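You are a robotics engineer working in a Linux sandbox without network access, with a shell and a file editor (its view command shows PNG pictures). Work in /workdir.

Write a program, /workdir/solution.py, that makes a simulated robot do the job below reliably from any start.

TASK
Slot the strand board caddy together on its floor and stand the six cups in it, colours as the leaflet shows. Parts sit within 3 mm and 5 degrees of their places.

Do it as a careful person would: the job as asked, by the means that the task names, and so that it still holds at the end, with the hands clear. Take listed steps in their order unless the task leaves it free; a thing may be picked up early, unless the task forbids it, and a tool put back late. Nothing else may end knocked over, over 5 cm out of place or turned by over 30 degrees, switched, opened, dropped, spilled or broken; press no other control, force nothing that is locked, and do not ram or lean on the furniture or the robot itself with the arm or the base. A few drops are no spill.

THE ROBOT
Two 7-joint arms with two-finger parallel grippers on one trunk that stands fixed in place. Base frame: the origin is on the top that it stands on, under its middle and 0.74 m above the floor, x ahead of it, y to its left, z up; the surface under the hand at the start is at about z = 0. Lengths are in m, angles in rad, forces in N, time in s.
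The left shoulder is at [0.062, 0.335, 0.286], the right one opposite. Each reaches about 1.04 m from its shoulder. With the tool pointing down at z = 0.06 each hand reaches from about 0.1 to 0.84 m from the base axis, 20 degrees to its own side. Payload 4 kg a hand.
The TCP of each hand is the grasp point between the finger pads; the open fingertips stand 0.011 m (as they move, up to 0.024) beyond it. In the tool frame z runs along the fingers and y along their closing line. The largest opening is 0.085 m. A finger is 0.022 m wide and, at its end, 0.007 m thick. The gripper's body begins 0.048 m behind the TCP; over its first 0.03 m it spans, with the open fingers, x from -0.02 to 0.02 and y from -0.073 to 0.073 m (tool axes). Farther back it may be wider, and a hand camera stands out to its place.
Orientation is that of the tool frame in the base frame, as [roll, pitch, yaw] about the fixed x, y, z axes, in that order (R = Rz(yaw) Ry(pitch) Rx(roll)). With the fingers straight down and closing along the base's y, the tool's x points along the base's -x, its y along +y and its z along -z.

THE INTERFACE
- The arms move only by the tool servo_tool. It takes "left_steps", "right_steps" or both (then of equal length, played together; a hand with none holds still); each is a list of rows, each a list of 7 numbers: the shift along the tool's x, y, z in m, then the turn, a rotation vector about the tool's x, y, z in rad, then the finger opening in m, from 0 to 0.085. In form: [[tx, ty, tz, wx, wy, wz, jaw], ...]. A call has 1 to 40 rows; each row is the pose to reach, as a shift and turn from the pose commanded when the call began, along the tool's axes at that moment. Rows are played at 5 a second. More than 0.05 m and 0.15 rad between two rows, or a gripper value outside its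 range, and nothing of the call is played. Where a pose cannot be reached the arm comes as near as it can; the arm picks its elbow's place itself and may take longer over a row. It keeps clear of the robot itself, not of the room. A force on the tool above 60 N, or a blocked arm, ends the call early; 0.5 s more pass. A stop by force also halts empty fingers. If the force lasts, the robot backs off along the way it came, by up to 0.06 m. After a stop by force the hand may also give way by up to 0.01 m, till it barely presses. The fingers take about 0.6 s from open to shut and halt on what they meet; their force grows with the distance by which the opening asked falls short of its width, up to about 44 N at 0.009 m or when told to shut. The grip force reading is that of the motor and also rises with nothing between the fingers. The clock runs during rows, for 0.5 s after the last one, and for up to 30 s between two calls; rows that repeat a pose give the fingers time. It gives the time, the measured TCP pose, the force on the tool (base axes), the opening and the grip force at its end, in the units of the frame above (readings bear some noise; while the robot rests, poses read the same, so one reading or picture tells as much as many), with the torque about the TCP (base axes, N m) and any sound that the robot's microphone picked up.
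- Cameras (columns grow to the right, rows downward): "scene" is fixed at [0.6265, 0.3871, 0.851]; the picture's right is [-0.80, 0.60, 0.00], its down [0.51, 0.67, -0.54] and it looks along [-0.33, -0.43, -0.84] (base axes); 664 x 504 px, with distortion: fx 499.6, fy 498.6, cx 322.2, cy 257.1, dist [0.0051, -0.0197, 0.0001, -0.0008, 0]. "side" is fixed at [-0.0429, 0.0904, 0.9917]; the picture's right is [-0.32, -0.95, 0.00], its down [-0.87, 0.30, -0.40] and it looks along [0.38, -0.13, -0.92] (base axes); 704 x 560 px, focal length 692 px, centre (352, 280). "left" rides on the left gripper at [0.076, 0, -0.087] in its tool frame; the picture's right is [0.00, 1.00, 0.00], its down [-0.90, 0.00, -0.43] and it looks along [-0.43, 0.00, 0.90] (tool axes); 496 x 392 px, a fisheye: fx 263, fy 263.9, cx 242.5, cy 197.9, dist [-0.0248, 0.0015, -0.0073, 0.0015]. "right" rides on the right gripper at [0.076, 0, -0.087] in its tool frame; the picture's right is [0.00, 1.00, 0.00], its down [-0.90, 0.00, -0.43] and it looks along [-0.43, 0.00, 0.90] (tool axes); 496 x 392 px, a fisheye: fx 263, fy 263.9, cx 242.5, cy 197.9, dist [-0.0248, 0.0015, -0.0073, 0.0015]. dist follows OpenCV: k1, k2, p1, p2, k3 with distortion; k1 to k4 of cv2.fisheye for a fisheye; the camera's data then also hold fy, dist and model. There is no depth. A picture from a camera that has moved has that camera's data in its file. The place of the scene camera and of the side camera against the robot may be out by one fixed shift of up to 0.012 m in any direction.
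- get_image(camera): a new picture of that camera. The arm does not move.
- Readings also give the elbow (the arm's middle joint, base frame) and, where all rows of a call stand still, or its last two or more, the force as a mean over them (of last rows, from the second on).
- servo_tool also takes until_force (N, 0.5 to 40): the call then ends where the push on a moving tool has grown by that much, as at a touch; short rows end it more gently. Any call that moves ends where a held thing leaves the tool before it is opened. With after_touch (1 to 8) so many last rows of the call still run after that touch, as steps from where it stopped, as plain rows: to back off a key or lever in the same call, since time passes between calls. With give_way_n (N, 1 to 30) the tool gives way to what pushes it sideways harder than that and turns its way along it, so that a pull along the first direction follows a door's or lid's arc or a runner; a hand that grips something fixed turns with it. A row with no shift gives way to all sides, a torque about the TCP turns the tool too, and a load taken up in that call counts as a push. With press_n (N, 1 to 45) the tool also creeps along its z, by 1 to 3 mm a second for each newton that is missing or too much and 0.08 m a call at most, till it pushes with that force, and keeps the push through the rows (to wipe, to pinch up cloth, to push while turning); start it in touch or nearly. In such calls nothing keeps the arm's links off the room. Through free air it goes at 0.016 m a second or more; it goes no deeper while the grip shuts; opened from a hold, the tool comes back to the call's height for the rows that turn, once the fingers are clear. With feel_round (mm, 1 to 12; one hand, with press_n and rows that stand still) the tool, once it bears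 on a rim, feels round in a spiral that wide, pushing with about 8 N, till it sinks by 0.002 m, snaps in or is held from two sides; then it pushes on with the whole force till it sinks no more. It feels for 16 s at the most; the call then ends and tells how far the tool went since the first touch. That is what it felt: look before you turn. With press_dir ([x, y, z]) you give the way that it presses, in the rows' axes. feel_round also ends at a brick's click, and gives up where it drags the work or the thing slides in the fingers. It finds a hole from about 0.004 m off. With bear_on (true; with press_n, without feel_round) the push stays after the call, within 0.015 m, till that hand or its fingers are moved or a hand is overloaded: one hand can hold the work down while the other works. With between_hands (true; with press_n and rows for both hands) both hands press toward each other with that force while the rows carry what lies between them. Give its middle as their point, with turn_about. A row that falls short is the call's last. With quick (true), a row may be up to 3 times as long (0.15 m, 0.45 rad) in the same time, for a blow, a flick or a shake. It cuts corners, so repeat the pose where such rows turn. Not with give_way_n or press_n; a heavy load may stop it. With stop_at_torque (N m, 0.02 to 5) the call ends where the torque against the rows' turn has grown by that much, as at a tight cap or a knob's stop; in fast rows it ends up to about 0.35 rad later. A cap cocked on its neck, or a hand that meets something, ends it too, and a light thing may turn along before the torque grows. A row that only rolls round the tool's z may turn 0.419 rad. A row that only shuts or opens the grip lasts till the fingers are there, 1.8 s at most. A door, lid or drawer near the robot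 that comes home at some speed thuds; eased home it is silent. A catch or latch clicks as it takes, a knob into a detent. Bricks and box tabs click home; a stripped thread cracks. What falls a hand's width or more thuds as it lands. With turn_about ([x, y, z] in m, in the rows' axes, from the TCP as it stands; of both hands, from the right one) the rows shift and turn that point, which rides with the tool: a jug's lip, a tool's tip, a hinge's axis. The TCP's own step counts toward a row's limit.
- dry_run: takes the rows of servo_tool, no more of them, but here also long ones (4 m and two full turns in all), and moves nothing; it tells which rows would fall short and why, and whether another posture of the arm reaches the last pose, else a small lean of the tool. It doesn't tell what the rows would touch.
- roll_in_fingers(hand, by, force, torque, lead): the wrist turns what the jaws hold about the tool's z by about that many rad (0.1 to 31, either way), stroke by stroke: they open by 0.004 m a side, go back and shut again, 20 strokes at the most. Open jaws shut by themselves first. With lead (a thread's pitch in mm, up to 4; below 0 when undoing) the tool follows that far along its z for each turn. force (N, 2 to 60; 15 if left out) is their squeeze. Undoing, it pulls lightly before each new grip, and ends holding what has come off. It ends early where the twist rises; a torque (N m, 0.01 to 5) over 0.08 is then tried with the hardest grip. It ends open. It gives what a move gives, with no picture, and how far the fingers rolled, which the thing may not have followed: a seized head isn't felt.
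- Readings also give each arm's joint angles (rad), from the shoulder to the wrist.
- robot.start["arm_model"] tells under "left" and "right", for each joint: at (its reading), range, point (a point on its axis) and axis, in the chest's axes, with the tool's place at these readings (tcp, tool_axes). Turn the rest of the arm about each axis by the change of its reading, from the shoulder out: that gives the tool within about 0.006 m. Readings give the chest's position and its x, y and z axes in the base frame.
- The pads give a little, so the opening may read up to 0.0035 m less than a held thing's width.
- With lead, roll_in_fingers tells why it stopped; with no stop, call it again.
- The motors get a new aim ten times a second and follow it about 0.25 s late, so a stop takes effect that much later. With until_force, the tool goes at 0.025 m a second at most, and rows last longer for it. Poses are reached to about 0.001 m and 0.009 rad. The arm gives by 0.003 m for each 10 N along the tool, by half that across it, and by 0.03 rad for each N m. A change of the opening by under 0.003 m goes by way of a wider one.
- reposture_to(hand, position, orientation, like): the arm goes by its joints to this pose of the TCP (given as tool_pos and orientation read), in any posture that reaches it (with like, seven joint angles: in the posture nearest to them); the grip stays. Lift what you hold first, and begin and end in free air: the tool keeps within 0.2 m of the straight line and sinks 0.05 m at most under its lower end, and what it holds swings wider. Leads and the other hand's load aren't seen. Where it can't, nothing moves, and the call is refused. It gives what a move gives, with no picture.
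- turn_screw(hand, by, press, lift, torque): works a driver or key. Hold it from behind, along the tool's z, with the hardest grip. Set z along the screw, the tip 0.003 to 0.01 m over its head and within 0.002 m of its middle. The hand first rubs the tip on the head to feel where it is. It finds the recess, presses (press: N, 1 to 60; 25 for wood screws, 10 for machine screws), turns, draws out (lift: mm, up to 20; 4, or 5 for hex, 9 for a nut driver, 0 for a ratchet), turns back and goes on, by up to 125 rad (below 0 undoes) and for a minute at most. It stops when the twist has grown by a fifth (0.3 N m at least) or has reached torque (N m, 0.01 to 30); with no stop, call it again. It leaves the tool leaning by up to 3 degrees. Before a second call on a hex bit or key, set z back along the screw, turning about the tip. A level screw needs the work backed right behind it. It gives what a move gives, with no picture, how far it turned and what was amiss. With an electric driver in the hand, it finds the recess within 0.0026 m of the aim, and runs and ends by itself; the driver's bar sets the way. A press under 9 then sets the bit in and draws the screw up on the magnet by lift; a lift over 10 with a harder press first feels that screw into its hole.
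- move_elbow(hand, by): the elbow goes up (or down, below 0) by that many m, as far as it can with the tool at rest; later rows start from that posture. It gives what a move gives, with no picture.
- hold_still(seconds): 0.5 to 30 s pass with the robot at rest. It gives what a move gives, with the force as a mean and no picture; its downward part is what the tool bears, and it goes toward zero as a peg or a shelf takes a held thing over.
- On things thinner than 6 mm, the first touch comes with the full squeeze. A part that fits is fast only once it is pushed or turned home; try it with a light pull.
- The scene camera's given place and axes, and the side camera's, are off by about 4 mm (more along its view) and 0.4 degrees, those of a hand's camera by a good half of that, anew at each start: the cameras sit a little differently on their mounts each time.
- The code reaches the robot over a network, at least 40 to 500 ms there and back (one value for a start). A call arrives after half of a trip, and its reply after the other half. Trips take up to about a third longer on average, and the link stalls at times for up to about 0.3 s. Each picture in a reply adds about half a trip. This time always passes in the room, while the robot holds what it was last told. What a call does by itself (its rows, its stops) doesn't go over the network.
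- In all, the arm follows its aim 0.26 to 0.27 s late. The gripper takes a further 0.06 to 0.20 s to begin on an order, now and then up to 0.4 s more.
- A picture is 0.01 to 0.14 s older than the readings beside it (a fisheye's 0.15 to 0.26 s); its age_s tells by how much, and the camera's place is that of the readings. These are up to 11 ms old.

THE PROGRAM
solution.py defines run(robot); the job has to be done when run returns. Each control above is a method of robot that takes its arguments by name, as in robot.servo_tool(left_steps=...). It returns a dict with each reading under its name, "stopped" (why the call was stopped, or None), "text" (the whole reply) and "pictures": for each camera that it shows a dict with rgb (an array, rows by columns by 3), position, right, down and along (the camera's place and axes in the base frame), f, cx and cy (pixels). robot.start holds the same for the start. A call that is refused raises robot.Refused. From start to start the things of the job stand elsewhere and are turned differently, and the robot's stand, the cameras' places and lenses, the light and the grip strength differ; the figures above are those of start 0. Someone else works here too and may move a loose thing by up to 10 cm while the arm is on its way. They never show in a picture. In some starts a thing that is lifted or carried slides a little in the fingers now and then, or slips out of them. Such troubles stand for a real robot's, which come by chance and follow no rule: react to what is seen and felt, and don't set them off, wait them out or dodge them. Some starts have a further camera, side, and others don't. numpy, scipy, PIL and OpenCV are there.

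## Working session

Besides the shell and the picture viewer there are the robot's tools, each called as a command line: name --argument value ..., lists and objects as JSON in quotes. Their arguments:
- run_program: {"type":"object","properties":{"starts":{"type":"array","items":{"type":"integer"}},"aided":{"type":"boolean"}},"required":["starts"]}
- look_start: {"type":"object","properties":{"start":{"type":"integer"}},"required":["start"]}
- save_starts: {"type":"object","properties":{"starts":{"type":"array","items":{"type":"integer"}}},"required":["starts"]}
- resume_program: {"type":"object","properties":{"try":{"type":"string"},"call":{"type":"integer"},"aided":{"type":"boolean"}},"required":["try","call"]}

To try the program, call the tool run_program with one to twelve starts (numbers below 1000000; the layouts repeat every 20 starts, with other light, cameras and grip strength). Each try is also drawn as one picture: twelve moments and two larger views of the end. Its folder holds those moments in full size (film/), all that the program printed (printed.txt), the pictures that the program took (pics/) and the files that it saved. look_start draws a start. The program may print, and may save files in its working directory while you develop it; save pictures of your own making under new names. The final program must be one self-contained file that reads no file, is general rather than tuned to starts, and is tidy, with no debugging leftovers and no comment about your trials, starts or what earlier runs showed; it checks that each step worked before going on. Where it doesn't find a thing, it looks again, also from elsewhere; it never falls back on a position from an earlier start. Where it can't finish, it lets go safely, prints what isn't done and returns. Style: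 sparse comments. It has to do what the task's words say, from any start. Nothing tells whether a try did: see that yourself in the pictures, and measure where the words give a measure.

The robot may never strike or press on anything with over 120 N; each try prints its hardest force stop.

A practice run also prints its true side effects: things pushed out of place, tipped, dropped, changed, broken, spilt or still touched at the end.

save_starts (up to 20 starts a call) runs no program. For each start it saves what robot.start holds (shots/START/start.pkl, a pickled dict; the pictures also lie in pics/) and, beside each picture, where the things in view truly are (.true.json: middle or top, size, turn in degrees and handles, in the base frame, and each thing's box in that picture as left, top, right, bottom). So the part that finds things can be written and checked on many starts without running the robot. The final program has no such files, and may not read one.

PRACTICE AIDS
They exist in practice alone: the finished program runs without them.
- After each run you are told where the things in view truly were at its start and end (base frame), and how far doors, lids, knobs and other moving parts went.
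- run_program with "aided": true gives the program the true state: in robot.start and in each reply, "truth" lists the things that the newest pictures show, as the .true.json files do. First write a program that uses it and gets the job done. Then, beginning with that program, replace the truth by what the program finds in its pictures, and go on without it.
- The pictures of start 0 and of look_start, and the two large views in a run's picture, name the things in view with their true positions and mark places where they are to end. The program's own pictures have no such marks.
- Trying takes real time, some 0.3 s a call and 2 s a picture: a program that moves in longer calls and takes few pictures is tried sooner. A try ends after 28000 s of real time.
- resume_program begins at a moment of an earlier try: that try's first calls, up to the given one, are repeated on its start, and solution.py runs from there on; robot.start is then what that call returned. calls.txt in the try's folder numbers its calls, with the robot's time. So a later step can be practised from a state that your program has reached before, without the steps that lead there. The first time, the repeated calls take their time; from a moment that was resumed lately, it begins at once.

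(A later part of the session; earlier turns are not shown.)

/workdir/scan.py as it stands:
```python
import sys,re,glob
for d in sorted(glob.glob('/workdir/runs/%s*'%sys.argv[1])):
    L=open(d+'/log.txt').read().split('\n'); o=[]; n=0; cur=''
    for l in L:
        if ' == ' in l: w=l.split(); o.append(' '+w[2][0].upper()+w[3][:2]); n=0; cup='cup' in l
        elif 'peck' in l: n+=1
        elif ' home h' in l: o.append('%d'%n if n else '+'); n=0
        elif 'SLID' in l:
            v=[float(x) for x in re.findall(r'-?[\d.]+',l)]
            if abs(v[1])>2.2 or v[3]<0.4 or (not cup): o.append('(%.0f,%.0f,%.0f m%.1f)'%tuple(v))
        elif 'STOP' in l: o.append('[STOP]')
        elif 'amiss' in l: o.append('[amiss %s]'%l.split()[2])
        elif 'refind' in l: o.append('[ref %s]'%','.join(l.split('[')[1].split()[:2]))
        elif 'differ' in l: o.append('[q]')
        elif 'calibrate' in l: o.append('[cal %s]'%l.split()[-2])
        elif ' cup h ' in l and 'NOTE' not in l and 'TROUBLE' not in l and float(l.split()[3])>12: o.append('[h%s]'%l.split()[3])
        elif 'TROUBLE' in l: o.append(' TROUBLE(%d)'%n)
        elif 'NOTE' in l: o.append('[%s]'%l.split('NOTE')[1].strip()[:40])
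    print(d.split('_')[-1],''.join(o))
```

```bash
cd /workdir && cp -r src bak/src_029 && ls && cat build.sh && cat dev_tail.py && wc -l src/*.py && OMP_NUM_THREADS=1 python scan.py 029 2>&1 | cut -c1-220 | head -80
```

```text
bak
base.py
build.sh
ck
dev_tail.py
dv.py
fake.py
fits.py
fs.py
o1.txt
o2.txt
pecks.py
pics
runs
scan.py
shots
show_truth.py
solution.py
src
start0
t1.py
t10.py
t11.py
t12.py
t13.py
t14.py
t15.py
t16.py
t17.py
t18.py
t19.py
t2.py
t20.py
t21.py
t22.py
t23.py
t24.py
t25.py
t26.py
t27.py
t28.py
t29.py
t3.py
t30.py
t31.py
t32.py
t33.py
t34.py
t35.py
t36.py
t37.py
t38.py
t39.py
t4.py
t40.py
t41.py
t42.py
t43.py
t44.py
t45.py
t46.py
t47.py
t48.py
t49.py
t5.py
t50.py
t51.py
t52.py
t53.py
t54.py
t55.py
t56.py
t57.py
t6.py
t7.py
t8.py
t9.py
v
vis.py
x1.py
x2.py
x3.py
x4.py
x5.py
x6.py
x7.py
x8.py
#!/bin/bash
cd /workdir; cat src/*.py > solution.py; for f in "$@"; do cat $f >> solution.py; done


# ---- dev only
import pickle as _pk, time as _time
np.set_printoptions(suppress=True, linewidth=200)
def mm(T): t=twist(T); return np.round(np.r_[t[:3]*1000,t[3:]*1000],1)
_n=[0]
def dump(name,obj): _pk.dump(obj,open(name+'.pkl','wb'))
def pack(v): return dict(pic=v.data,hand=v.hand,jaw=v.jaw,mount=v.mount.local,tint=v.mount.tint,links=v.links)
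def _draw(view,fit,scale=2):
    im=cv2.resize(view.rgb,None,fx=scale,fy=scale,interpolation=cv2.INTER_CUBIC).clip(0,255).astype(np.uint8)
    for v,b,e in (fit.found if fit else []):
        if v is not view: continue
        p,r=fit.residual(v,b,e)
        for q,rr,w in zip(v.lens(p),r,e[3]): cv2.circle(im,tuple(np.int32(((q+0.5)*scale-0.5)*16).tolist()),14,(0,255,0) if abs(rr)<1 and w>0.15 else (255,0,255),-1,cv2.LINE_AA,4)
    return im[...,::-1]
JOB=[None]
def _state():
    j=JOB[0]
    return [(b.kind,b.colour,b.pose) for b in j.things]
def LOG(what,*a):
    j=JOB[0]; t=j.reply['t']
    if what in('look','calibrate'):
        arm,views,fit=a; views=views if isinstance(views,list) else [views]
        for v in views:
            _n[0]+=1
            cv2.imwrite('fit%03d.jpg'%_n[0],_draw(v,fit),[1,88])
            d=pack(v); d['things']=_state(); dump('view%03d'%_n[0],d)
        print('%.0f %s#%d'%(t,what,_n[0]),end='')
        for th in fit.free:
            print('',str(th) if isinstance(th,Body) else 'mount',mm(inv(fit.origin[th])@th.local),'sd',np.round(fit.spread[th]*1000,2),'ag %.2f %d'%fit.agreement(th if isinstance(th,Body) else None))
    elif what=='say': print('%.0f'%t,*a)
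    else:
        arm,goal,stopped=a
        R=arm.pose[:3,:3]
        print('%.0f %s'%(t,what),'err',mm(inv(goal)@arm.pose),'aim',mm(inv(goal)@arm.aim)[:3],'F',np.round(R.T@arm.force,1),'M',np.round(R.T@arm.moment,2),'op %.1f'%(arm.opening*1000),(stopped or '')[:60])
def from_truth(job,number):
    import json,glob
    seen={}
    for f in glob.glob('/workdir/shots/%d/pics/*.true.json'%(number%20)):
        for t in json.load(open(f))['things']: seen[(t['name'],tuple(t['centre']))]=t
    T=list(seen.values())
    def P(t,z=0): return flat(*t['centre'][:2],np.radians(t['yaw']),z)
    job.floor=Body('floor',P([t for t in T if t['name']=='caddy floor'][0],FLOOR_TOP))
    h=[t for t in T if t['name']=='handle board'][0]
    job.rack=Body('rack',P(h)@shift(0,-3*RACK_PITCH,0),colour='rack')
    job.boards=[Body(k,rack_slot(i,k),job.rack) for i,k in enumerate(RACK_ORDER)]
    job.cups=[Body('cup',P(t),colour=t['name'].split()[0]) for t in T if t['name'].endswith('parts cup')]
    job.things+=[job.floor,job.rack]+job.boards+job.cups
    for t in T:
        if t['name']=='caddy leaflet': job.things.append(Body('leaflet',P(t)@shift(0,-0.0965,0),colour='paper'))
def which_start(robot):
    import json,glob
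    for s in range(20):
        d=_pk.load(open('/workdir/shots/%d/start.pkl'%s,'rb'))
        if np.abs(np.array(d['left_tool_pos'])-robot.start['left_tool_pos']).max()<0.002: return s
def checkpoint(name):
    j=JOB[0]; r=j.robot; j.robot=None; rp=j.reply; j.reply={'t':rp['t']}
    _pk.dump(_freeze(j),open('/workdir/ck/%s.pkl'%name,'wb')); j.robot=r; j.reply=rp
    print('CHECKPOINT',name,'t',rp['t'])
class _Pick(_pk.Pickler):
    def persistent_id(self,o):
        if isinstance(o,Shape): return ('shape',[k for k,v in SHAPES.items() if v is o][0])
        if isinstance(o,type) and o.__name__ in globals() and globals()[o.__name__] is o and o.__module__==Body.__module__: return ('class',o.__name__)
class _Unpick(_pk.Unpickler):
    def persistent_load(self,p): return SHAPES[p[1]] if p[0]=='shape' else globals()[p[1]]
def _freeze(j):
    import io; f=io.BytesIO(); _Pick(f).dump(j); return f.getvalue()
def restore(name,robot):
    import io; j=_Unpick(io.BytesIO(_pk.load(open('/workdir/ck/%s.pkl'%name,'rb')))).load(); j.robot=robot; JOB[0]=j
    if robot is not None and 'left_tool_pos' in robot.start: j.note(robot.start)
    return j
_LOG0=LOG
def _LOG1(what,*a):
    if what=='trouble':
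        import traceback; j=JOB[0]
        print('%.0f TROUBLE'%j.reply['t'],a[0],j.reply['stopped'])
        if not isinstance(a[0],Trouble): print(traceback.format_exc()[-1500:])
        try:
            checkpoint('t%s'%which_start(j.robot))
            for n in list(j.fixed)+[a.name for a in j.arms if a is j.active]: _LOG1('keep',j.view(n),'end')
        except Exception: print(traceback.format_exc()[-500:])
    elif what=='keep':
        v,label=a; _n[0]+=1
        d=pack(v); d['things']=_state(); d['label']=label; dump('view%03d'%_n[0],d); cv2.imwrite('fit%03d.jpg'%_n[0],_draw(v,None),[1,88])
        print('   keep#%d'%_n[0],label)
    elif what=='joints':
        arm,q=a
        if np.abs(q-arm.joints).max()>0.15: print('   joints differ',np.round(arm.joints,2),'expected',np.round(q,2))
    elif what=='survey':
        views,f=a; dump('survey',[pack(v) for v in views]); print('survey',len(views),f.missing,f.pattern,f.table.round(2),len(f.leaflets))
    elif what=='stopped':
        arm,s,o=a
        if s and not ('until_force' in o and 'changed' in s): print('%.0f STOP'%JOB[0].reply['t'],s[:260],'op %.1f'%(arm.opening*1000),mm(arm.pose)[:3])
    elif what=='held':
        b,was,m=a; d=mm(b.local@inv(was))[[0,2,4]]
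        if np.abs(d*[1,1,0.1]).max()>0.8 or m<0.4: print('   SLID',d,'match %.2f'%m)
    else: _LOG0(what,*a)
def LOG(what,*a):
    import contextlib
    with open('log.txt','a') as f, contextlib.redirect_stdout(f): _LOG1(what,*a)
def revive(robot,path,number):
    """Job from a saved view of an earlier try (for resume_program)."""
    import types
    st=_pk.load(open('/workdir/shots/%d/start.pkl'%number,'rb')); d=_pk.load(open(path,'rb'))
    j=Job(types.SimpleNamespace(start=st)); j.robot=robot; JOB[0]=j; j.note(robot.start)
    for a in j.arms: a.aim=a.pose; a.mount.local=d['mount']; a.mount.fitted=True
    j.things=[Body(k,T,colour=c) for k,c,T in d['things']]
    j.floor,j.rack=j.things[1:3]; j.boards=j.things[3:10]
    for b in j.boards:
        near=np.linalg.norm(b.pose[:2,3]-j.floor.pose[:2,3])<0.11
        b.put(b.pose,j.floor if near else j.rack)
    return j
_run=run
def run(robot):
    import resource
    _run(robot); LOG('say','MEM',resource.getrusage(resource.RUSAGE_SELF).ru_maxrss//1024,resource.getrlimit(resource.RLIMIT_AS))
   312 src/a_geom.py
   227 src/b_vision.py
    48 src/b_z_grain.py
   209 src/c_find.py
   164 src/c_z_fallen.py
   244 src/d_motion.py
   157 src/e_driver.py
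   194 src/f_watch.py
   288 src/g_plan.py
   438 src/h_job.py
  2281 total
start200 [cal 0.98][cal 1.00] Lsi1 Lsi1 Lcr1 Lcr1 Lcr1 Lha1 Lcr1 Lha1 Rye Rye Rbl[ref 0.1,0.5][ref -0.,-0.1] Lre[ref -0.5,0.3][ref 0.,-0.6] Lre Rbl
start204 [cal 1.00][cal 0.98] Lsi1 Lsi1 Lcr1 Lcr1 Lcr1 Lha1 Lcr1 Lha1 Lye Rye Rye Lbl Rre Rre(0,0,0 m0.4) Rbl
start208 [cal 0.99][cal 0.97] Lsi1 Rsi1 Rcr(0,4,0 m0.8)1 Rcr1 Lcr1 Lha1 Lcr1 Lha2 Lye[h43.7][h39.1] Lye Lbl(0,12,0 m1.0) Rre Rre(-0,-0,0 m0.4)(-0,-0,0 m0.0) Rbl
start210 [reposture right [ 0.25  0.11  0.12  1.38][cal 1.00][cal 0.99] Lsi1 Rsi1 Rcr1 Rcr(-0,6,0 m0.8)1 Rcr(0,2,0 m0.8)1 Rha1 Rcr1 Rha1 Rye Rye Rbl[ref 0.,0.](0,0,0 m0.0) Rre[ref 0.3,0.][STOP][recover the red cup slippe
start211 [cal 0.98][cal 1.00] Rsi1 Rsi1 Rcr1 Rcr1 Rcr1 Rha1 Rcr1 Rha1 Rye Rye Rbl[ref 0.4,-0.9] Rre Rre Rbl
start212 [half way][cal 0.95][cal 0.99] Lsi1[slid [-37.4   2.1  -1.8   2.    1.    1.]+ Lsi1 Lcr1 Lcr1 Lcr1 Lha1 Lcr1 Lha1 Rye Lye[recover there is no way to the place of ] Lye Lbl Lre(-1,5,0 m0.8) Rre[ref -0.3,-0.6](0,-
start213 [reposture right [ 0.28  0.11  0.16  1.38][cal 1.00][cal 0.96] Lsi(-0,7,0 m0.7)1 Lsi1 Lcr1 Lcr(0,6,0 m0.7)1 Lcr1 Lha1 Lcr(-0,5,0 m0.7)1 Lha(-0,6,0 m0.7)1 Rye Rye Rbl[ref -0.1,-0.1](0,0,0 m0.0) Rre[q] Lre Lbl
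start214 [reposture left [ 0.27  0.11  0.15  1.38 ][cal 0.98][cal 0.99] Lsi1 Lsi1 Lcr[STOP][recover the cross board slipped out of t][found cross board 1.49 [185. 612.  27.] ] Lcr1 Lcr(-0,6,0 m0.7)1 Lcr(-0,4,0 m0.8)1 Lha
start215 [reposture right [ 0.27  0.11  0.14  1.38][cal 0.98][cal 0.99] Lsi1 Rsi1 Rcr1 Rcr1 Rcr1 Rha1 Rcr1 Rha1 Rye Rye Rbl[ref -0.2,-0.5](0,0,0 m0.0) Rre[ref 0.3,-0.4] Rre Lbl
start216 [reposture right [ 0.31  0.11  0.19  1.38][cal 0.97][cal 0.98] Lsi1 Rsi(-0,26,0 m0.4)1 Rcr(0,3,0 m0.8)1 Rcr1 Rcr1 Rha1 Rcr1 Rha(0,4,0 m0.7)1 Rye[q][ref -73.4,-45.7] Rye Rye Rbl Rre(-0,8,0 m0.9) Lre Lbl(-0,8,0 m1
start217 [reposture left [ 0.24  0.11  0.11  1.38 ][cal 0.96][cal 0.98] Lsi1 Lsi1 Lcr1 Lcr(4,22,75 m0.6)1 Lcr[q]1 Lha1 Lcr1 Lha[q]1 Lye Lye Rbl Rre(0,4,0 m0.7) Lre Rbl[ref 94.1,-25.7] Rbl
start74 [cal 0.98][cal 0.94] Lsi[recover the side board slipped out of th][STOP][found side board 1.38 [415. 301.  28.] [] Lsi1 Lsi1 Lcr1 Lcr1 Lcr1 Lha(0,6,0 m0.7)1[ref 0.4,0.2] Lcr1 Lha[ref -1.2,0.7][ref 0.2,-0.1](0,7,0
```

```bash
cd /workdir && cat src/a_geom.py
```

```text
"""Slot the strand board caddy together and stand the six cups in it."""
import contextlib
import itertools

import cv2
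import numpy as np
from scipy.spatial import ConvexHull
from scipy.spatial.transform import Rotation

# The kit, in metres.
PITCH, THICK, WALL = 0.063, 0.009, 0.044
FLOOR_TOP, RACK_TOP, RACK_FOOT, RACK_PITCH = 0.012, 0.022, 0.006, 0.036
TAB, CUP_HALF, CUP_TOP, CUP_TAPER = 0.011, 0.0253, 0.062, 0.905
RACK_ORDER = ('side', 'cross', 'cross', 'side', 'cross', 'cross', 'handle')
COLOURS = ('red', 'yellow', 'blue')


class Trouble(Exception):
    """A step did not work out."""


class Lost(Trouble):
    """What a hand held has left it, somewhere near these spots."""

    def __init__(self, arm, spots):
        super().__init__(f'the {arm.held} slipped out of the {arm.name} hand')
        self.arm, self.spots = arm, spots


# ---------------------------------------------------------------- frames

def frame(p=(0, 0, 0), turn=(0, 0, 0)):
    T = np.eye(4)
    T[:3, :3] = Rotation.from_rotvec(turn).as_matrix()
    T[:3, 3] = p
    return T


def flat(x, y, yaw, z=0.0):
    return frame((x, y, z), (0, 0, yaw))


def shift(x=0.0, y=0.0, z=0.0):
    return frame((x, y, z))


def inv(T):
    out = np.eye(4)
    out[:3, :3] = T[:3, :3].T
    out[:3, 3] = -T[:3, :3].T @ T[:3, 3]
    return out


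def apply(T, points):
    return np.asarray(points) @ T[:3, :3].T + T[:3, 3]


def twist(T):
    return np.r_[T[:3, 3], Rotation.from_matrix(T[:3, :3]).as_rotvec()]


def apart(A, B):
    d = twist(inv(A) @ B)
    return np.linalg.norm(d[:3]), np.linalg.norm(d[3:])


def heading(T):
    return np.arctan2(T[1, 0], T[0, 0])


def wrap(angle):
    return (angle + np.pi) % (2 * np.pi) - np.pi


def unit(v):
    return v / (np.linalg.norm(v, axis=-1, keepdims=True) + 1e-12)


DOWN = frame(turn=(np.pi, 0, 0))
HALF_TURN = flat(0, 0, np.pi)


def pointing_down(p, yaw, pitch=0.0):
    return flat(p[0], p[1], yaw, p[2]) @ DOWN @ frame(turn=(0, pitch, 0))


# ---------------------------------------------------------------- shapes

def box(x0, x1, y0, y1, z0, z1):
    return np.array(list(itertools.product((x0, x1), (y0, y1), (z0, z1))), float)


def prism(outline, half):
    return np.array([(x, y, z) for x, z in outline for y in (-half, half)], float)


def half_spaces(solids):
    out = []
    for corners in solids:
        planes = np.unique(ConvexHull(corners).equations.round(7), axis=0)
        out.append(planes[np.arange(8) % len(planes)])
    return np.array(out)


def rim_points(solids, step):
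    """Points along the edges of convex solids, and across their faces."""
    out = []
    for corners in solids:
        hull = ConvexHull(corners)
        pairs = {tuple(sorted(p)) for s in hull.simplices for p in itertools.combinations(s, 2)}
        for i, j in pairs:
            n = int(np.linalg.norm(corners[i] - corners[j]) / step) + 2
            out.append(np.linspace(corners[i], corners[j], n))
    points = np.vstack(out)
    return points[np.unique((points / (0.5 * step)).round(), axis=0, return_index=True)[1]]


def rounded(corners):
    """Outline through (x, z, radius) corners."""
    out = []
    for i, (x, z, r) in enumerate(corners):
        c = np.array([x, z])
        a = c + r * unit(np.array(corners[i - 1][:2]) - c)
        b = c + r * unit(np.array(corners[(i + 1) % len(corners)][:2]) - c)
        out += [(1 - t) ** 2 * a + 2 * t * (1 - t) * c + t * t * b for t in (0, .33, .67, 1)] if r else [c]
    return np.array(out)


def mirrored(half):
    return half + [(-x, z, r) for x, z, r in half[::-1]]


def ring_edges(lower, upper, hole=False):
    """Edges (start, end, normal, normal) of the solid between two like outlines."""
    axis = unit(np.mean(upper - lower, axis=0))
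    step = np.roll(lower, -1, axis=0) - lower
    turn = np.sign(np.cross(lower, step).sum(axis=0) @ axis) * (-1 if hole else 1)
    sides = turn * unit(np.cross(step, upper - lower))
    edges = []
    for i in range(len(lower)):
        j = (i + 1) % len(lower)
        if np.linalg.norm(step[i]) > 0.004:
            edges += [(lower[i], lower[j], -axis, sides[i]), (upper[i], upper[j], axis, sides[i])]
        if turn * np.cross(step[i - 1], step[i]) @ axis > 0:
            edges.append((lower[i], upper[i], sides[i - 1], sides[i]))
    return edges


def level_ring(outline, z0, z1, hole=False, taper=1.0):
    return ring_edges(np.array([(x * taper, y * taper, z0) for x, y in outline]),
                      np.array([(x, y, z1) for x, y in outline]), hole)


def rectangle(x, y, hx, hy, r=0.0):
    return rounded([(x - hx, y - hy, r), (x + hx, y - hy, r), (x + hx, y + hy, r), (x - hx, y + hy, r)])


class Shape:
    def __init__(self, solids, edges=(), step=0.003):
        self.corners = np.vstack(solids)
        self.middle = (self.corners.min(axis=0) + self.corners.max(axis=0)) / 2
        self.planes = half_spaces(solids)
        self.skin = rim_points(solids, 0.008) if edges else None
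        samples = []
        for a, b, n1, n2 in edges:
            length = np.linalg.norm(b - a)
            spare = min(0.0015, 0.2 * length) / length
            for t in np.linspace(spare, 1 - spare, max(4, int(length / step))):
                samples.append((a + t * (b - a), unit(b - a), n1, n2))
        self.samples = np.array(samples)


def board_shape(half_outline, blocks, hole=None):
    """Blocks are convex outlines that fill the board's half; those off the middle are mirrored."""
    edges = []
    for outline, inner in ((rounded(mirrored(half_outline)), False), (hole, True)):
        if outline is not None:
            faces = prism(outline, THICK / 2)
            edges += ring_edges(faces[0::2], faces[1::2], inner)
    blocks = blocks + [[(-x, z) for x, z in b] for b in blocks if min(x for x, _ in b) > 0]
    return Shape([prism(b, THICK / 2) for b in blocks], edges)


def notch(x, mouth, foot, way):
    return [(x - way * 0.005, mouth, 0.0025), (x - way * 0.005, foot, 0),
            (x + way * 0.005, foot, 0), (x + way * 0.005, mouth, 0.0025)]


def block(x0, x1, root, end, cut0=0.0, cut1=0.0):
    way = np.sign(end - root)
    return [(x0, root), (x0, end - way * cut0), (x0 + cut0, end), (x1 - cut1, end), (x1, end - way * cut1), (x1, root)]


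def kit_shapes():
    mid, near, far, c = WALL / 2, PITCH / 2, 1.5 * PITCH, 0.002
    side = board_shape(
        [(0.048, 0, 0), (0.048, -TAB, c), (0.078, -TAB, c), (0.078, 0, 0), (0.113, 0, 0), (0.113, WALL, 0.005)]
        + notch(far, WALL, mid, -1) + notch(near, WALL, mid, -1),
        [block(-0.113, 0.113, 0, mid), block(0.048, 0.078, 0, -TAB), block(-0.0265, 0.0265, mid, WALL, c, c),
         block(0.0365, 0.0895, mid, WALL, c, c), block(0.0995, 0.113, mid, WALL, c, 0.004)])
    cross = board_shape(
        notch(PITCH, 0, mid, 1) + [(0.0815, 0, 0), (0.0815, WALL, 0.005), (0.005, WALL, 0.0025), (0.005, mid, 0)],
        [block(0.005, 0.0815, mid, WALL, c, 0.004), block(-0.058, 0.058, mid, 0), block(0.068, 0.0815, mid, 0)])
    handle = board_shape(
        notch(near, 0, mid, 1) + notch(far, 0, mid, 1)
        + [(0.113, 0, 0), (0.113, WALL, 0.005), (0.088, WALL, 0.005), (0.0576, 0.12, 0.009)],
        [block(-0.113, 0.113, mid, WALL, 0.004, 0.004), block(-0.0265, 0.0265, mid, 0), block(0.0365, 0.0895, mid, 0),
         block(0.0995, 0.113, mid, 0), [(-0.0875, WALL), (0.0875, WALL), (0.0755, 0.074), (-0.0755, 0.074)],
         [(0.041, 0.074), (0.0755, 0.074), (0.065, 0.1), (0.041, 0.1)],
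         [(-0.065, 0.1), (0.065, 0.1), (0.06, 0.113), (0.05, 0.12), (-0.05, 0.12), (-0.06, 0.113)]],
        rectangle(0, 0.087, 0.0415, 0.0128, 0.0115))
    edges = level_ring(rectangle(0, 0, 0.117, 0.085), -FLOOR_TOP, 0)
    for x, y in itertools.product((-PITCH, PITCH), repeat=2):
        edges += [e for e in level_ring(rectangle(x, y, 0.0153, 0.0047), -FLOOR_TOP, 0, True) if e[2][2] > 0.9]
    floor = Shape([box(-0.117, 0.117, *y, -FLOOR_TOP, 0) for y in ((-0.085, -0.0677), (-0.0583, 0.0583), (0.0677, 0.085))]
                  + [box(*x, -0.07, 0.07, -FLOOR_TOP, 0) for x in ((-0.117, -0.0783), (-0.0477, 0.0477), (0.0783, 0.117))],
                  edges)
    rack = Shape([box(-0.122, 0.122, -0.126, 0.126, 0, RACK_TOP)], level_ring(rectangle(0, 0, 0.122, 0.126), 0, RACK_TOP))
    h = CUP_HALF
    solid = box(-h, h, -h, h, 0, CUP_TOP)
    solid[::2, :2] *= CUP_TAPER
    cup = Shape([solid], level_ring(rectangle(0, 0, h, h, 0.003), 0, CUP_TOP, taper=CUP_TAPER), 0.002)
    leaflet = Shape([np.array([(x, y, z) for x in (-0.21, 0.21) for y, z in ((0, 0), (0.193, 0.265), (0.193, 0))])])
    foot = Shape([box(-0.11, 0.071, -0.027, 0.027, 0.083, 0.11), box(-0.048, 0.048, -0.046, 0.046, 0, 0.083)])
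    return dict(side=side, cross=cross, handle=handle, floor=floor, rack=rack, cup=cup, leaflet=leaflet, foot=foot)


SHAPES = kit_shapes()


class Body:
    """A thing of the kit. With a parent, its pose is given in the parent's frame. One that is astray may lie anyhow."""

    def __init__(self, kind, pose, parent=None, colour='wood', shape=None):
        self.kind, self.shape, self.colour = kind, shape or SHAPES[kind], colour
        self.local, self.parent, self.astray = pose, parent, False

    @property
    def pose(self):
        return self.local if self.parent is None else self.parent.pose @ self.local

    @property
    def middle(self):
        return apply(self.pose, self.shape.middle)

    def put(self, pose, parent=None):
        self.parent = parent
        self.local = pose if parent is None else inv(parent.pose) @ pose

    @property
    def turns(self):
        """The turns about its upright after which it looks the same."""
        return np.arange(0, 6, np.pi / 2 if self.kind == 'cup' else np.pi)

    def off(self, pose):
        """Distance and angle from a pose."""
        middle = shift(*self.shape.middle)
        return np.min([apart(pose @ flat(0, 0, turn) @ middle, self.pose @ middle) for turn in self.turns], axis=0)

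    def __str__(self):
        return f'{self.colour} cup' if self.kind == 'cup' else self.kind + ' board' * (self.kind in RACK_ORDER)


def placed_planes(planes, T):
    normals = planes[..., :3] @ T[:3, :3].T
    return np.concatenate([normals, (planes[..., 3] - normals @ T[:3, 3])[..., None]], axis=-1)


def gaps(planes, points):
    """How far the points lie outside these solids; below 0 inside."""
    return (np.einsum('skc,nc->nsk', planes[..., :3], points) + planes[..., 3]).max(axis=2).min(axis=1)


def rack_slot(index, kind):
    return shift(0, (index - 3) * RACK_PITCH, RACK_FOOT + TAB * (kind == 'side'))


# ---------------------------------------------------------------- gripper

def tip_reach(jaw):
    return np.interp(jaw, (0, 0.02, 0.054, 0.085), (0.0245, 0.024, 0.0195, 0.011))


def gripper_solids(jaw):
    h, tip = jaw / 2, tip_reach(jaw)
    wide, rear = np.interp(jaw, (0, 0.02, 0.054, 0.085), (0.063, 0.065, 0.067, 0.066)), -0.066 - 0.2 * jaw
    solids = [box(-0.02, 0.02, -0.042, 0.042, -0.097, -0.048), box(-0.038, 0.038, -0.038, 0.038, -0.145, -0.097),
              box(-0.058, -0.03, -0.024, 0.024, -0.118, -0.077), box(0.038, 0.094, -0.016, 0.016, -0.115, -0.073),
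              box(0.03, 0.092, -0.046, 0.046, -0.168, -0.138)]
    for s in (-1, 1):
        knuckle = [(h + 0.002, tip - 0.037), (h + 0.015, tip - 0.037), (h + 0.03, tip - 0.045),
                   (wide, rear), (0.04, -0.09), (0.012, -0.06)]
        solids += [box(-0.011, 0.011, s * h, s * (h + 0.007), tip - 0.038, tip),
                   box(-0.011, 0.011, s * (h + 0.007), s * (h + 0.0135), tip - 0.038, tip - 0.007),
                   np.array([(x, s * y, z) for y, z in knuckle for x in (-0.0195, 0.0195)])]
    return solids


def hand_body(pose, jaw):
    return Body('hand', pose, colour='robot', shape=Shape(gripper_solids(jaw)))


_GRIPPERS = {}


def gripper(jaw):
    """Half spaces and skin points of the gripper in the tool frame."""
    key = round(jaw / 0.002)
    if key not in _GRIPPERS:
        solids = gripper_solids(key * 0.002)
        _GRIPPERS[key] = half_spaces(solids), np.vstack([rim_points(solids[:5], 0.014), rim_points(solids[5:], 0.008)])
    return _GRIPPERS[key]
```

```bash
cd /workdir && cat src/b_vision.py src/b_z_grain.py
```

```text
# ---------------------------------------------------------------- pictures

PLANAR = np.array([0.03, 0.03, 0, 0, 0, 0.3])
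ROUGH = (0.012, 0.006, 0.003, 0.0012, 0.0008)
FINE = (0.004, 0.002, 0.0012, 0.0008)
MOUNT_PLAY = np.array([0.003, 0.003, 0.003, 0.005, 0.005, 0.005])
CONTRAST = {'lit': (1, 0, 0), 'rack': (-0.5, -1.5, 2), 'wood': (2.2, -1.7, -0.5), 'red': (1, -1, 0),
            'yellow': (0.6, 0.4, -1.1), 'blue': (-1, -0.3, 1.2)}


class Mount:
    """How a camera really sits against its given place."""

    def __init__(self):
        self.local, self.tint = np.eye(4), None


def camera_pose(picture):
    axes = np.array([picture[k] for k in ('right', 'down', 'along')], float).T
    return frame(picture['position'], Rotation.from_matrix(axes).as_rotvec())


class View:
    def __init__(self, picture, mount, hand=None, jaw=0.085, links=()):
        self.data, self.mount, self.hand, self.jaw, self.links = picture, mount, hand, jaw, links
        self.rgb = np.ascontiguousarray(picture['rgb'][..., :3]).astype(np.float32)
        self.given = camera_pose(picture)
        self.focal = np.array([picture['f'], picture.get('fy', picture['f'])], float)
        self.centre = np.array([picture['cx'], picture['cy']], float)
        self.dist = np.r_[picture.get('dist', []), np.zeros(5)]
        self.fisheye = picture.get('model') == 'fisheye'
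        self.size = np.array(self.rgb.shape[1::-1])
        self.labels = None

    @property
    def pose(self):
        return self.given @ self.mount.local

    def lens(self, p):
        x, y, z, k = p[..., 0], p[..., 1], p[..., 2], self.dist
        if self.fisheye:
            r = np.hypot(x, y) + 1e-12
            t = np.minimum(np.arctan2(r, z), 1.45)
            s = t * t
            gain = t * (1 + s * (k[0] + s * (k[1] + s * (k[2] + s * k[3])))) / r
            u, v = x * gain, y * gain
        else:
            u, v = x / np.maximum(z, 1e-3), y / np.maximum(z, 1e-3)
            s = np.minimum(u * u + v * v, 1.0)
            gain = 1 + s * (k[0] + s * (k[1] + s * k[4]))
            u, v = (u * gain + 2 * k[2] * u * v + k[3] * (s + 2 * u * u),
                    v * gain + 2 * k[3] * u * v + k[2] * (s + 2 * v * v))
        return np.stack([u, v], axis=-1) * self.focal + self.centre

    def project(self, points):
        return self.lens(apply(inv(self.pose), points))

    def on_plane(self, pixel, z):
        goal = (np.asarray(pixel, float) - self.centre) / self.focal
        ray = np.r_[goal, 1.0]
        for _ in range(30):
            ray[:2] += goal - (self.lens(ray) - self.centre) / self.focal
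        T = self.pose
        ray = T[:3, :3] @ ray
        return T[:3, 3] + ray * (z - T[2, 3]) / min(ray[2], -0.05)

    def inside(self, uv, margin=3):
        ok = np.all((uv > margin) & (uv < self.size - 1 - margin), axis=-1)
        return ok & (np.linalg.norm(uv - self.centre, axis=-1) < 1.0 * self.focal[0] - margin) if self.fisheye else ok

    def sample(self, image, uv):
        grid = np.clip(uv.reshape(len(uv), -1, 2), -9, 9999).astype(np.float32)
        out = cv2.remap(image, grid[..., 0], grid[..., 1], cv2.INTER_LINEAR)
        return out.reshape(uv.shape[:-1] + image.shape[2:])

    def own_hand(self):
        if self.hand is None:
            return np.zeros((0, 8, 4))
        planes = np.delete(gripper(self.jaw)[0], 3, axis=0)
        return placed_planes(planes - [0, 0, 0, 0.0015], self.hand)


def first_hits(eye, points, planes):
    """For rays from the eye (0) through the points (1): where each first meets a solid, which, and on what face."""
    if not len(planes) or not len(points):
        return np.full(len(points), np.inf), np.zeros(len(points), int), np.zeros((len(points), 3))
    rate = ((points - eye) @ planes[..., :3].reshape(-1, 3).T).reshape(len(points), -1, 8)
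    rate[np.abs(rate) < 1e-12] = 1e-12
    t = -(planes[..., :3] @ eye + planes[..., 3]) / rate
    entries = np.where(rate < 0, t, -np.inf)
    enter, leave = entries.max(axis=2), np.where(rate > 0, t, np.inf).min(axis=2)
    enter = np.where((enter < leave) & (enter > 0), enter, np.inf)
    which, rows = enter.argmin(axis=1), np.arange(len(points))
    return enter[rows, which], which, planes[which, entries[rows, which].argmax(axis=1), :3]


def visible_edges(view, body, scene):
    """Edge samples of a body that the view should show: place, tangent, outward way, and which contrast."""
    T, eye = body.pose, view.pose[:3, 3]
    local = body.shape.samples
    point = apply(T, local[:, 0])
    n1, n2 = local[:, 2] @ T[:3, :3].T, local[:, 3] @ T[:3, :3].T
    sight = unit(eye - point)
    f1, f2 = (n1 * sight).sum(axis=1), (n2 * sight).sum(axis=1)
    crease = (f1 > 0) & (f2 > 0)
    first = np.where(crease, n1[:, 2] > n2[:, 2], f1 > 0)[:, None]
    seen, other = np.where(first, n1, n2), np.where(first, n2, n1)
    lit = (seen[:, 2] > 0.8) & (body.colour == 'wood')
    keep = np.where(crease, lit & (other[:, 2] < 0.5), (f1 > 0) | (f2 > 0)) & view.inside(view.project(point), 5)
    local, point, seen, other, lit, crease, sight = (a[keep] for a in (local, point, seen, other, lit, crease, sight))
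    tangent = local[:, 1] @ T[:3, :3].T
    out = unit(np.cross(tangent, sight))
    along_face = other - seen * (other * seen).sum(axis=1, keepdims=True)
    out *= np.where((out * along_face).sum(axis=1) > 0, 1, -1)[:, None]
    bodies = [body] + [b for b in scene if b is not body]
    planes = np.concatenate([placed_planes(b.shape.planes, b.pose) for b in bodies] + [view.own_hand()])
    colour = np.concatenate([[b.colour] * len(b.shape.planes) for b in bodies] + [['hand'] * len(view.own_hand())])
    span = np.linalg.norm(eye - point, axis=1)
    pixel = (span / view.focal[0])[:, None]
    front = 1 - 0.005 / span
    keep = first_hits(eye, point + 0.1 * pixel * out, planes)[0] > front
    t, which, face = first_hits(eye, point + np.maximum(2.5 * pixel, 0.0012) * out, planes)
    alike = np.isfinite(t) & (colour[which] == body.colour)
    keep &= ((t > front) | (crease & alike)) & (~alike | (lit & (face[:, 2] < 0.5)))
    if body.colour == 'wood':
        keep &= ~(np.isfinite(t) & np.isin(colour[which], ('red', 'yellow', 'paper')))
    weights = np.where(lit[:, None], CONTRAST['lit'], CONTRAST[body.colour])
    return local[keep, 0], tangent[keep], out[keep], weights[keep]


def measure_edges(view, body, scene, reach):
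    """Look across each expected edge for the real one, up to reach metres away."""
    local, tangent, out, weights = visible_edges(view, body, scene)
    if not len(local):
        return None
    point = apply(body.pose, local)
    uv = view.project(point)
    along = unit(view.project(point + 1e-4 * tangent) - uv)
    across = along[:, ::-1] * [1, -1]
    outward = ((view.project(point + 1e-4 * out) - uv) * across).sum(axis=1) / 1e-4
    across *= np.sign(outward)[:, None]
    span = np.clip(np.abs(outward) * reach, 2.0, 30.0)
    steps = np.arange(-int(span.max()) - 2, int(span.max()) + 2.1, 0.5)
    line = uv[:, None] + steps[:, None] * across[:, None]
    profile = sum(view.sample(view.rgb, line + k * along[:, None]) for k in (-1, 0, 1)) / 3
    telling = profile[np.arange(len(uv)), :, weights.argmax(axis=1)]
    clipped = np.where(np.abs(steps) < span[:, None] + 1, telling, 255).min(axis=1) > 236
    profile = np.einsum('nsc,nc->ns', profile, weights)
    drop = (profile[:, :-4] + profile[:, 1:-3] - profile[:, 3:-1] - profile[:, 4:]) / 2
    steps = steps[2:-2]
    drop *= view.inside(line[:, 2:-2])
    peak = (drop[:, 1:-1] >= drop[:, :-2]) & (drop[:, 1:-1] > drop[:, 2:])
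    ratio = np.abs(steps[1:-1]) / span[:, None]
    score = np.where(peak & (ratio <= 1), drop[:, 1:-1] * (1 - 0.5 * ratio ** 2), 0)
    rows, best = np.arange(len(uv)), score.argmax(axis=1) + 1
    a, b, c = drop[rows, best - 1], drop[rows, best], drop[rows, best + 1]
    offset = steps[best] + 0.25 * np.clip((a - c) / np.minimum(a - 2 * b + c, -1e-6), -1, 1)
    weight = np.clip((score.max(axis=1) - 5) / 25, 0, 1)
    keep = ~clipped | (weight > 0.15)
    return [a[keep] for a in (local, uv + offset[:, None] * across, across, weight, span)] if keep.any() else None


def lineage(body):
    return [] if body is None else [body] + lineage(getattr(body, 'parent', None))


class Fit:
    """Moves things and camera mounts (free: thing -> play per axis) till their edges lie on those in the views."""

    def __init__(self, views, bodies, scene, free, reaches=(0.006, 0.003, 0.0012, 0.0008)):
        self.free = {thing: np.asarray(play, float) for thing, play in free.items()}
        self.origin = {thing: thing.local for thing in free}
        self.spread = {thing: play.copy() for thing, play in self.free.items()}
        self.found = []
        for reach in reaches:
            found = [(v, b, measure_edges(v, b, scene, reach)) for v in views for b in bodies]
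            self.found = [f for f in found if f[2] is not None]
            for softness in (0.6, 0.35, 0.2, 0.2):
                self.step(softness)

    def residual(self, view, body, edges):
        local, target, across = edges[:3]
        p = apply(inv(view.pose) @ body.pose, local)
        return p, ((view.lens(p) - target) * across).sum(axis=1)

    def step(self, softness):
        things = list(self.free)
        play = np.concatenate([self.free[t] for t in things] + [[0.5]])
        moved = np.concatenate([twist(inv(self.origin[t]) @ t.local) for t in things] + [[0]])
        use = play > 0
        stiff = 1 / np.where(use, play, 1) ** 2
        H, g = np.diag(stiff), stiff * moved
        for view, body, edges in self.found:
            p, r = self.residual(view, body, edges)
            uv = view.lens(p)
            slope = np.stack([((view.lens(p + 1e-5 * e) - uv) * edges[2]).sum(axis=1) / 1e-5 for e in np.eye(3)], axis=1)
            J = np.zeros((len(r), len(play)))
            J[:, -1] = 1
            for i, thing in enumerate(things):
                if thing is view.mount:
                    J[:, 6 * i:6 * i + 6] = -np.c_[slope, np.cross(p, slope)]
                elif thing in lineage(body):
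                    back = inv(thing.pose) @ view.pose
                    way = slope @ back[:3, :3].T
                    J[:, 6 * i:6 * i + 6] = np.c_[way, np.cross(apply(back, p), way)]
            w = edges[3] / (1 + (r / np.maximum(softness * edges[4], 0.5)) ** 2) ** 2 / 0.7 ** 2
            H += (J.T * w) @ J
            g += (J.T * w) @ r
        cover = np.linalg.inv(H[np.ix_(use, use)])
        change, spread = np.zeros(len(play)), np.zeros(len(play))
        change[use], spread[use] = -cover @ g[use], np.sqrt(np.diag(cover))
        for i, thing in enumerate(things):
            thing.local = thing.local @ frame(change[6 * i:6 * i + 3], change[6 * i + 3:6 * i + 6])
            self.spread[thing] = spread[6 * i:6 * i + 6]

    def agreement(self, body=None, view=None):
        """Share of the expected edge samples that lie on an edge in the picture, and how many do."""
        hits = [(np.abs(self.residual(v, b, e)[1]) < 1.0) & (e[3] > 0.15) for v, b, e in self.found
                if body in (None, b) and view in (None, v)]
        hits = np.concatenate(hits) if hits else np.zeros(1, bool)
        return hits.mean(), int(hits.sum())

    def undo(self):
        for thing, local in self.origin.items():
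            thing.local = local


class Grain:
    """The marks along a held board's top edge; how they shift in the hand's picture tells how it has slid."""

    def __init__(self, view, body):
        self.first, self.eye = body.local, (inv(view.hand) @ view.pose)[:3, 3]
        self.angles = np.arange(-1.12, 0.33, 1 / view.focal[1])
        rays = np.c_[np.sin(self.angles), 0 * self.angles, np.cos(self.angles)]
        eye = self.eye * (1, 0, 1) + (0, body.local[1, 3], 0)
        span = first_hits(eye, eye + rays, placed_planes(body.shape.planes, body.local))[0]
        on_board = np.isfinite(span)
        points = eye + np.interp(self.angles, self.angles[on_board], span[on_board])[:, None] * rays
        self.pixels = view.project(apply(view.hand, points[:, None] + np.outer(np.linspace(-0.003, 0.003, 9), (0, 1, 0))))
        level = view.sample(view.rgb, self.pixels).mean(axis=(1, 2))
        past_palm = np.cumsum(level > 0.7 * np.median(level)) > 1
        self.used = np.flatnonzero(np.convolve(on_board & (past_palm | (self.angles > -0.96)), np.ones(7), 'same') > 6.5)
        self.points, self.marks = points[self.used], self.read(view)[self.used]

    def read(self, view):
        level = np.log(view.sample(view.rgb, self.pixels).mean(axis=2) + 12)
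        slope = np.gradient(cv2.GaussianBlur(level, (0, 0), 0.9), axis=0)
        slope -= cv2.GaussianBlur(slope, (0, 0), 5)
        return slope / np.sqrt(cv2.GaussianBlur(slope ** 2, (0, 0), 7) + 0.004 ** 2)

    def matches(self, table, slides):
        """How well the marks match after each of these slides: along x, along z and about y."""
        x, _, z = self.points.T
        dx, dz, pitch = slides.T[..., None]
        cos, sin = np.cos(pitch), np.sin(pitch)
        angle = np.arctan2(cos * x + sin * z + dx - self.eye[0], cos * z - sin * x + dz - self.eye[2])
        at = np.clip((angle - self.angles[0]) / (self.angles[1] - self.angles[0]) + 1, 0, len(self.angles) + 1)
        rows, low = np.arange(len(x)), at.astype(int)
        return (table[rows, low] * (low + 1 - at) + table[rows, low + 1] * (at - low)).sum(axis=1)

    def slid(self, view, last):
        """The board's pose in the hand now, and how well its marks match."""
        now = self.read(view)
        table = np.pad(self.marks @ now.T, ((0, 0), (1, 2))) / np.sqrt((self.marks ** 2).sum() * (now[self.used] ** 2).sum())
        before = twist(last @ inv(self.first))[[0, 2, 4]]
        best = before + (0, 0.012, 0)
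        for steps, counts in (((0.0006, 0.0008, 0.014), (16, 27, 10)), ((0.0002, 0.0003, 0.004), (5, 6, 6)),
                              ((0.00007, 0.0001, 0.0013), (4, 5, 4))):
            grid = np.stack(np.meshgrid(*(s * np.arange(-n, n + 1) for s, n in zip(steps, counts))), axis=-1).reshape(-1, 3) + best
            match = np.concatenate([self.matches(table, grid[i:i + 100]) for i in range(0, len(grid), 100)])
            pick = np.argmax(match - 0.03 * np.sqrt(np.abs(grid - before) / (0.002, 0.005, 0.006)).sum(axis=1))
            best = grid[pick]
        return frame((best[0], 0, best[1]), (0, best[2], 0)) @ self.first, match[pick]
```

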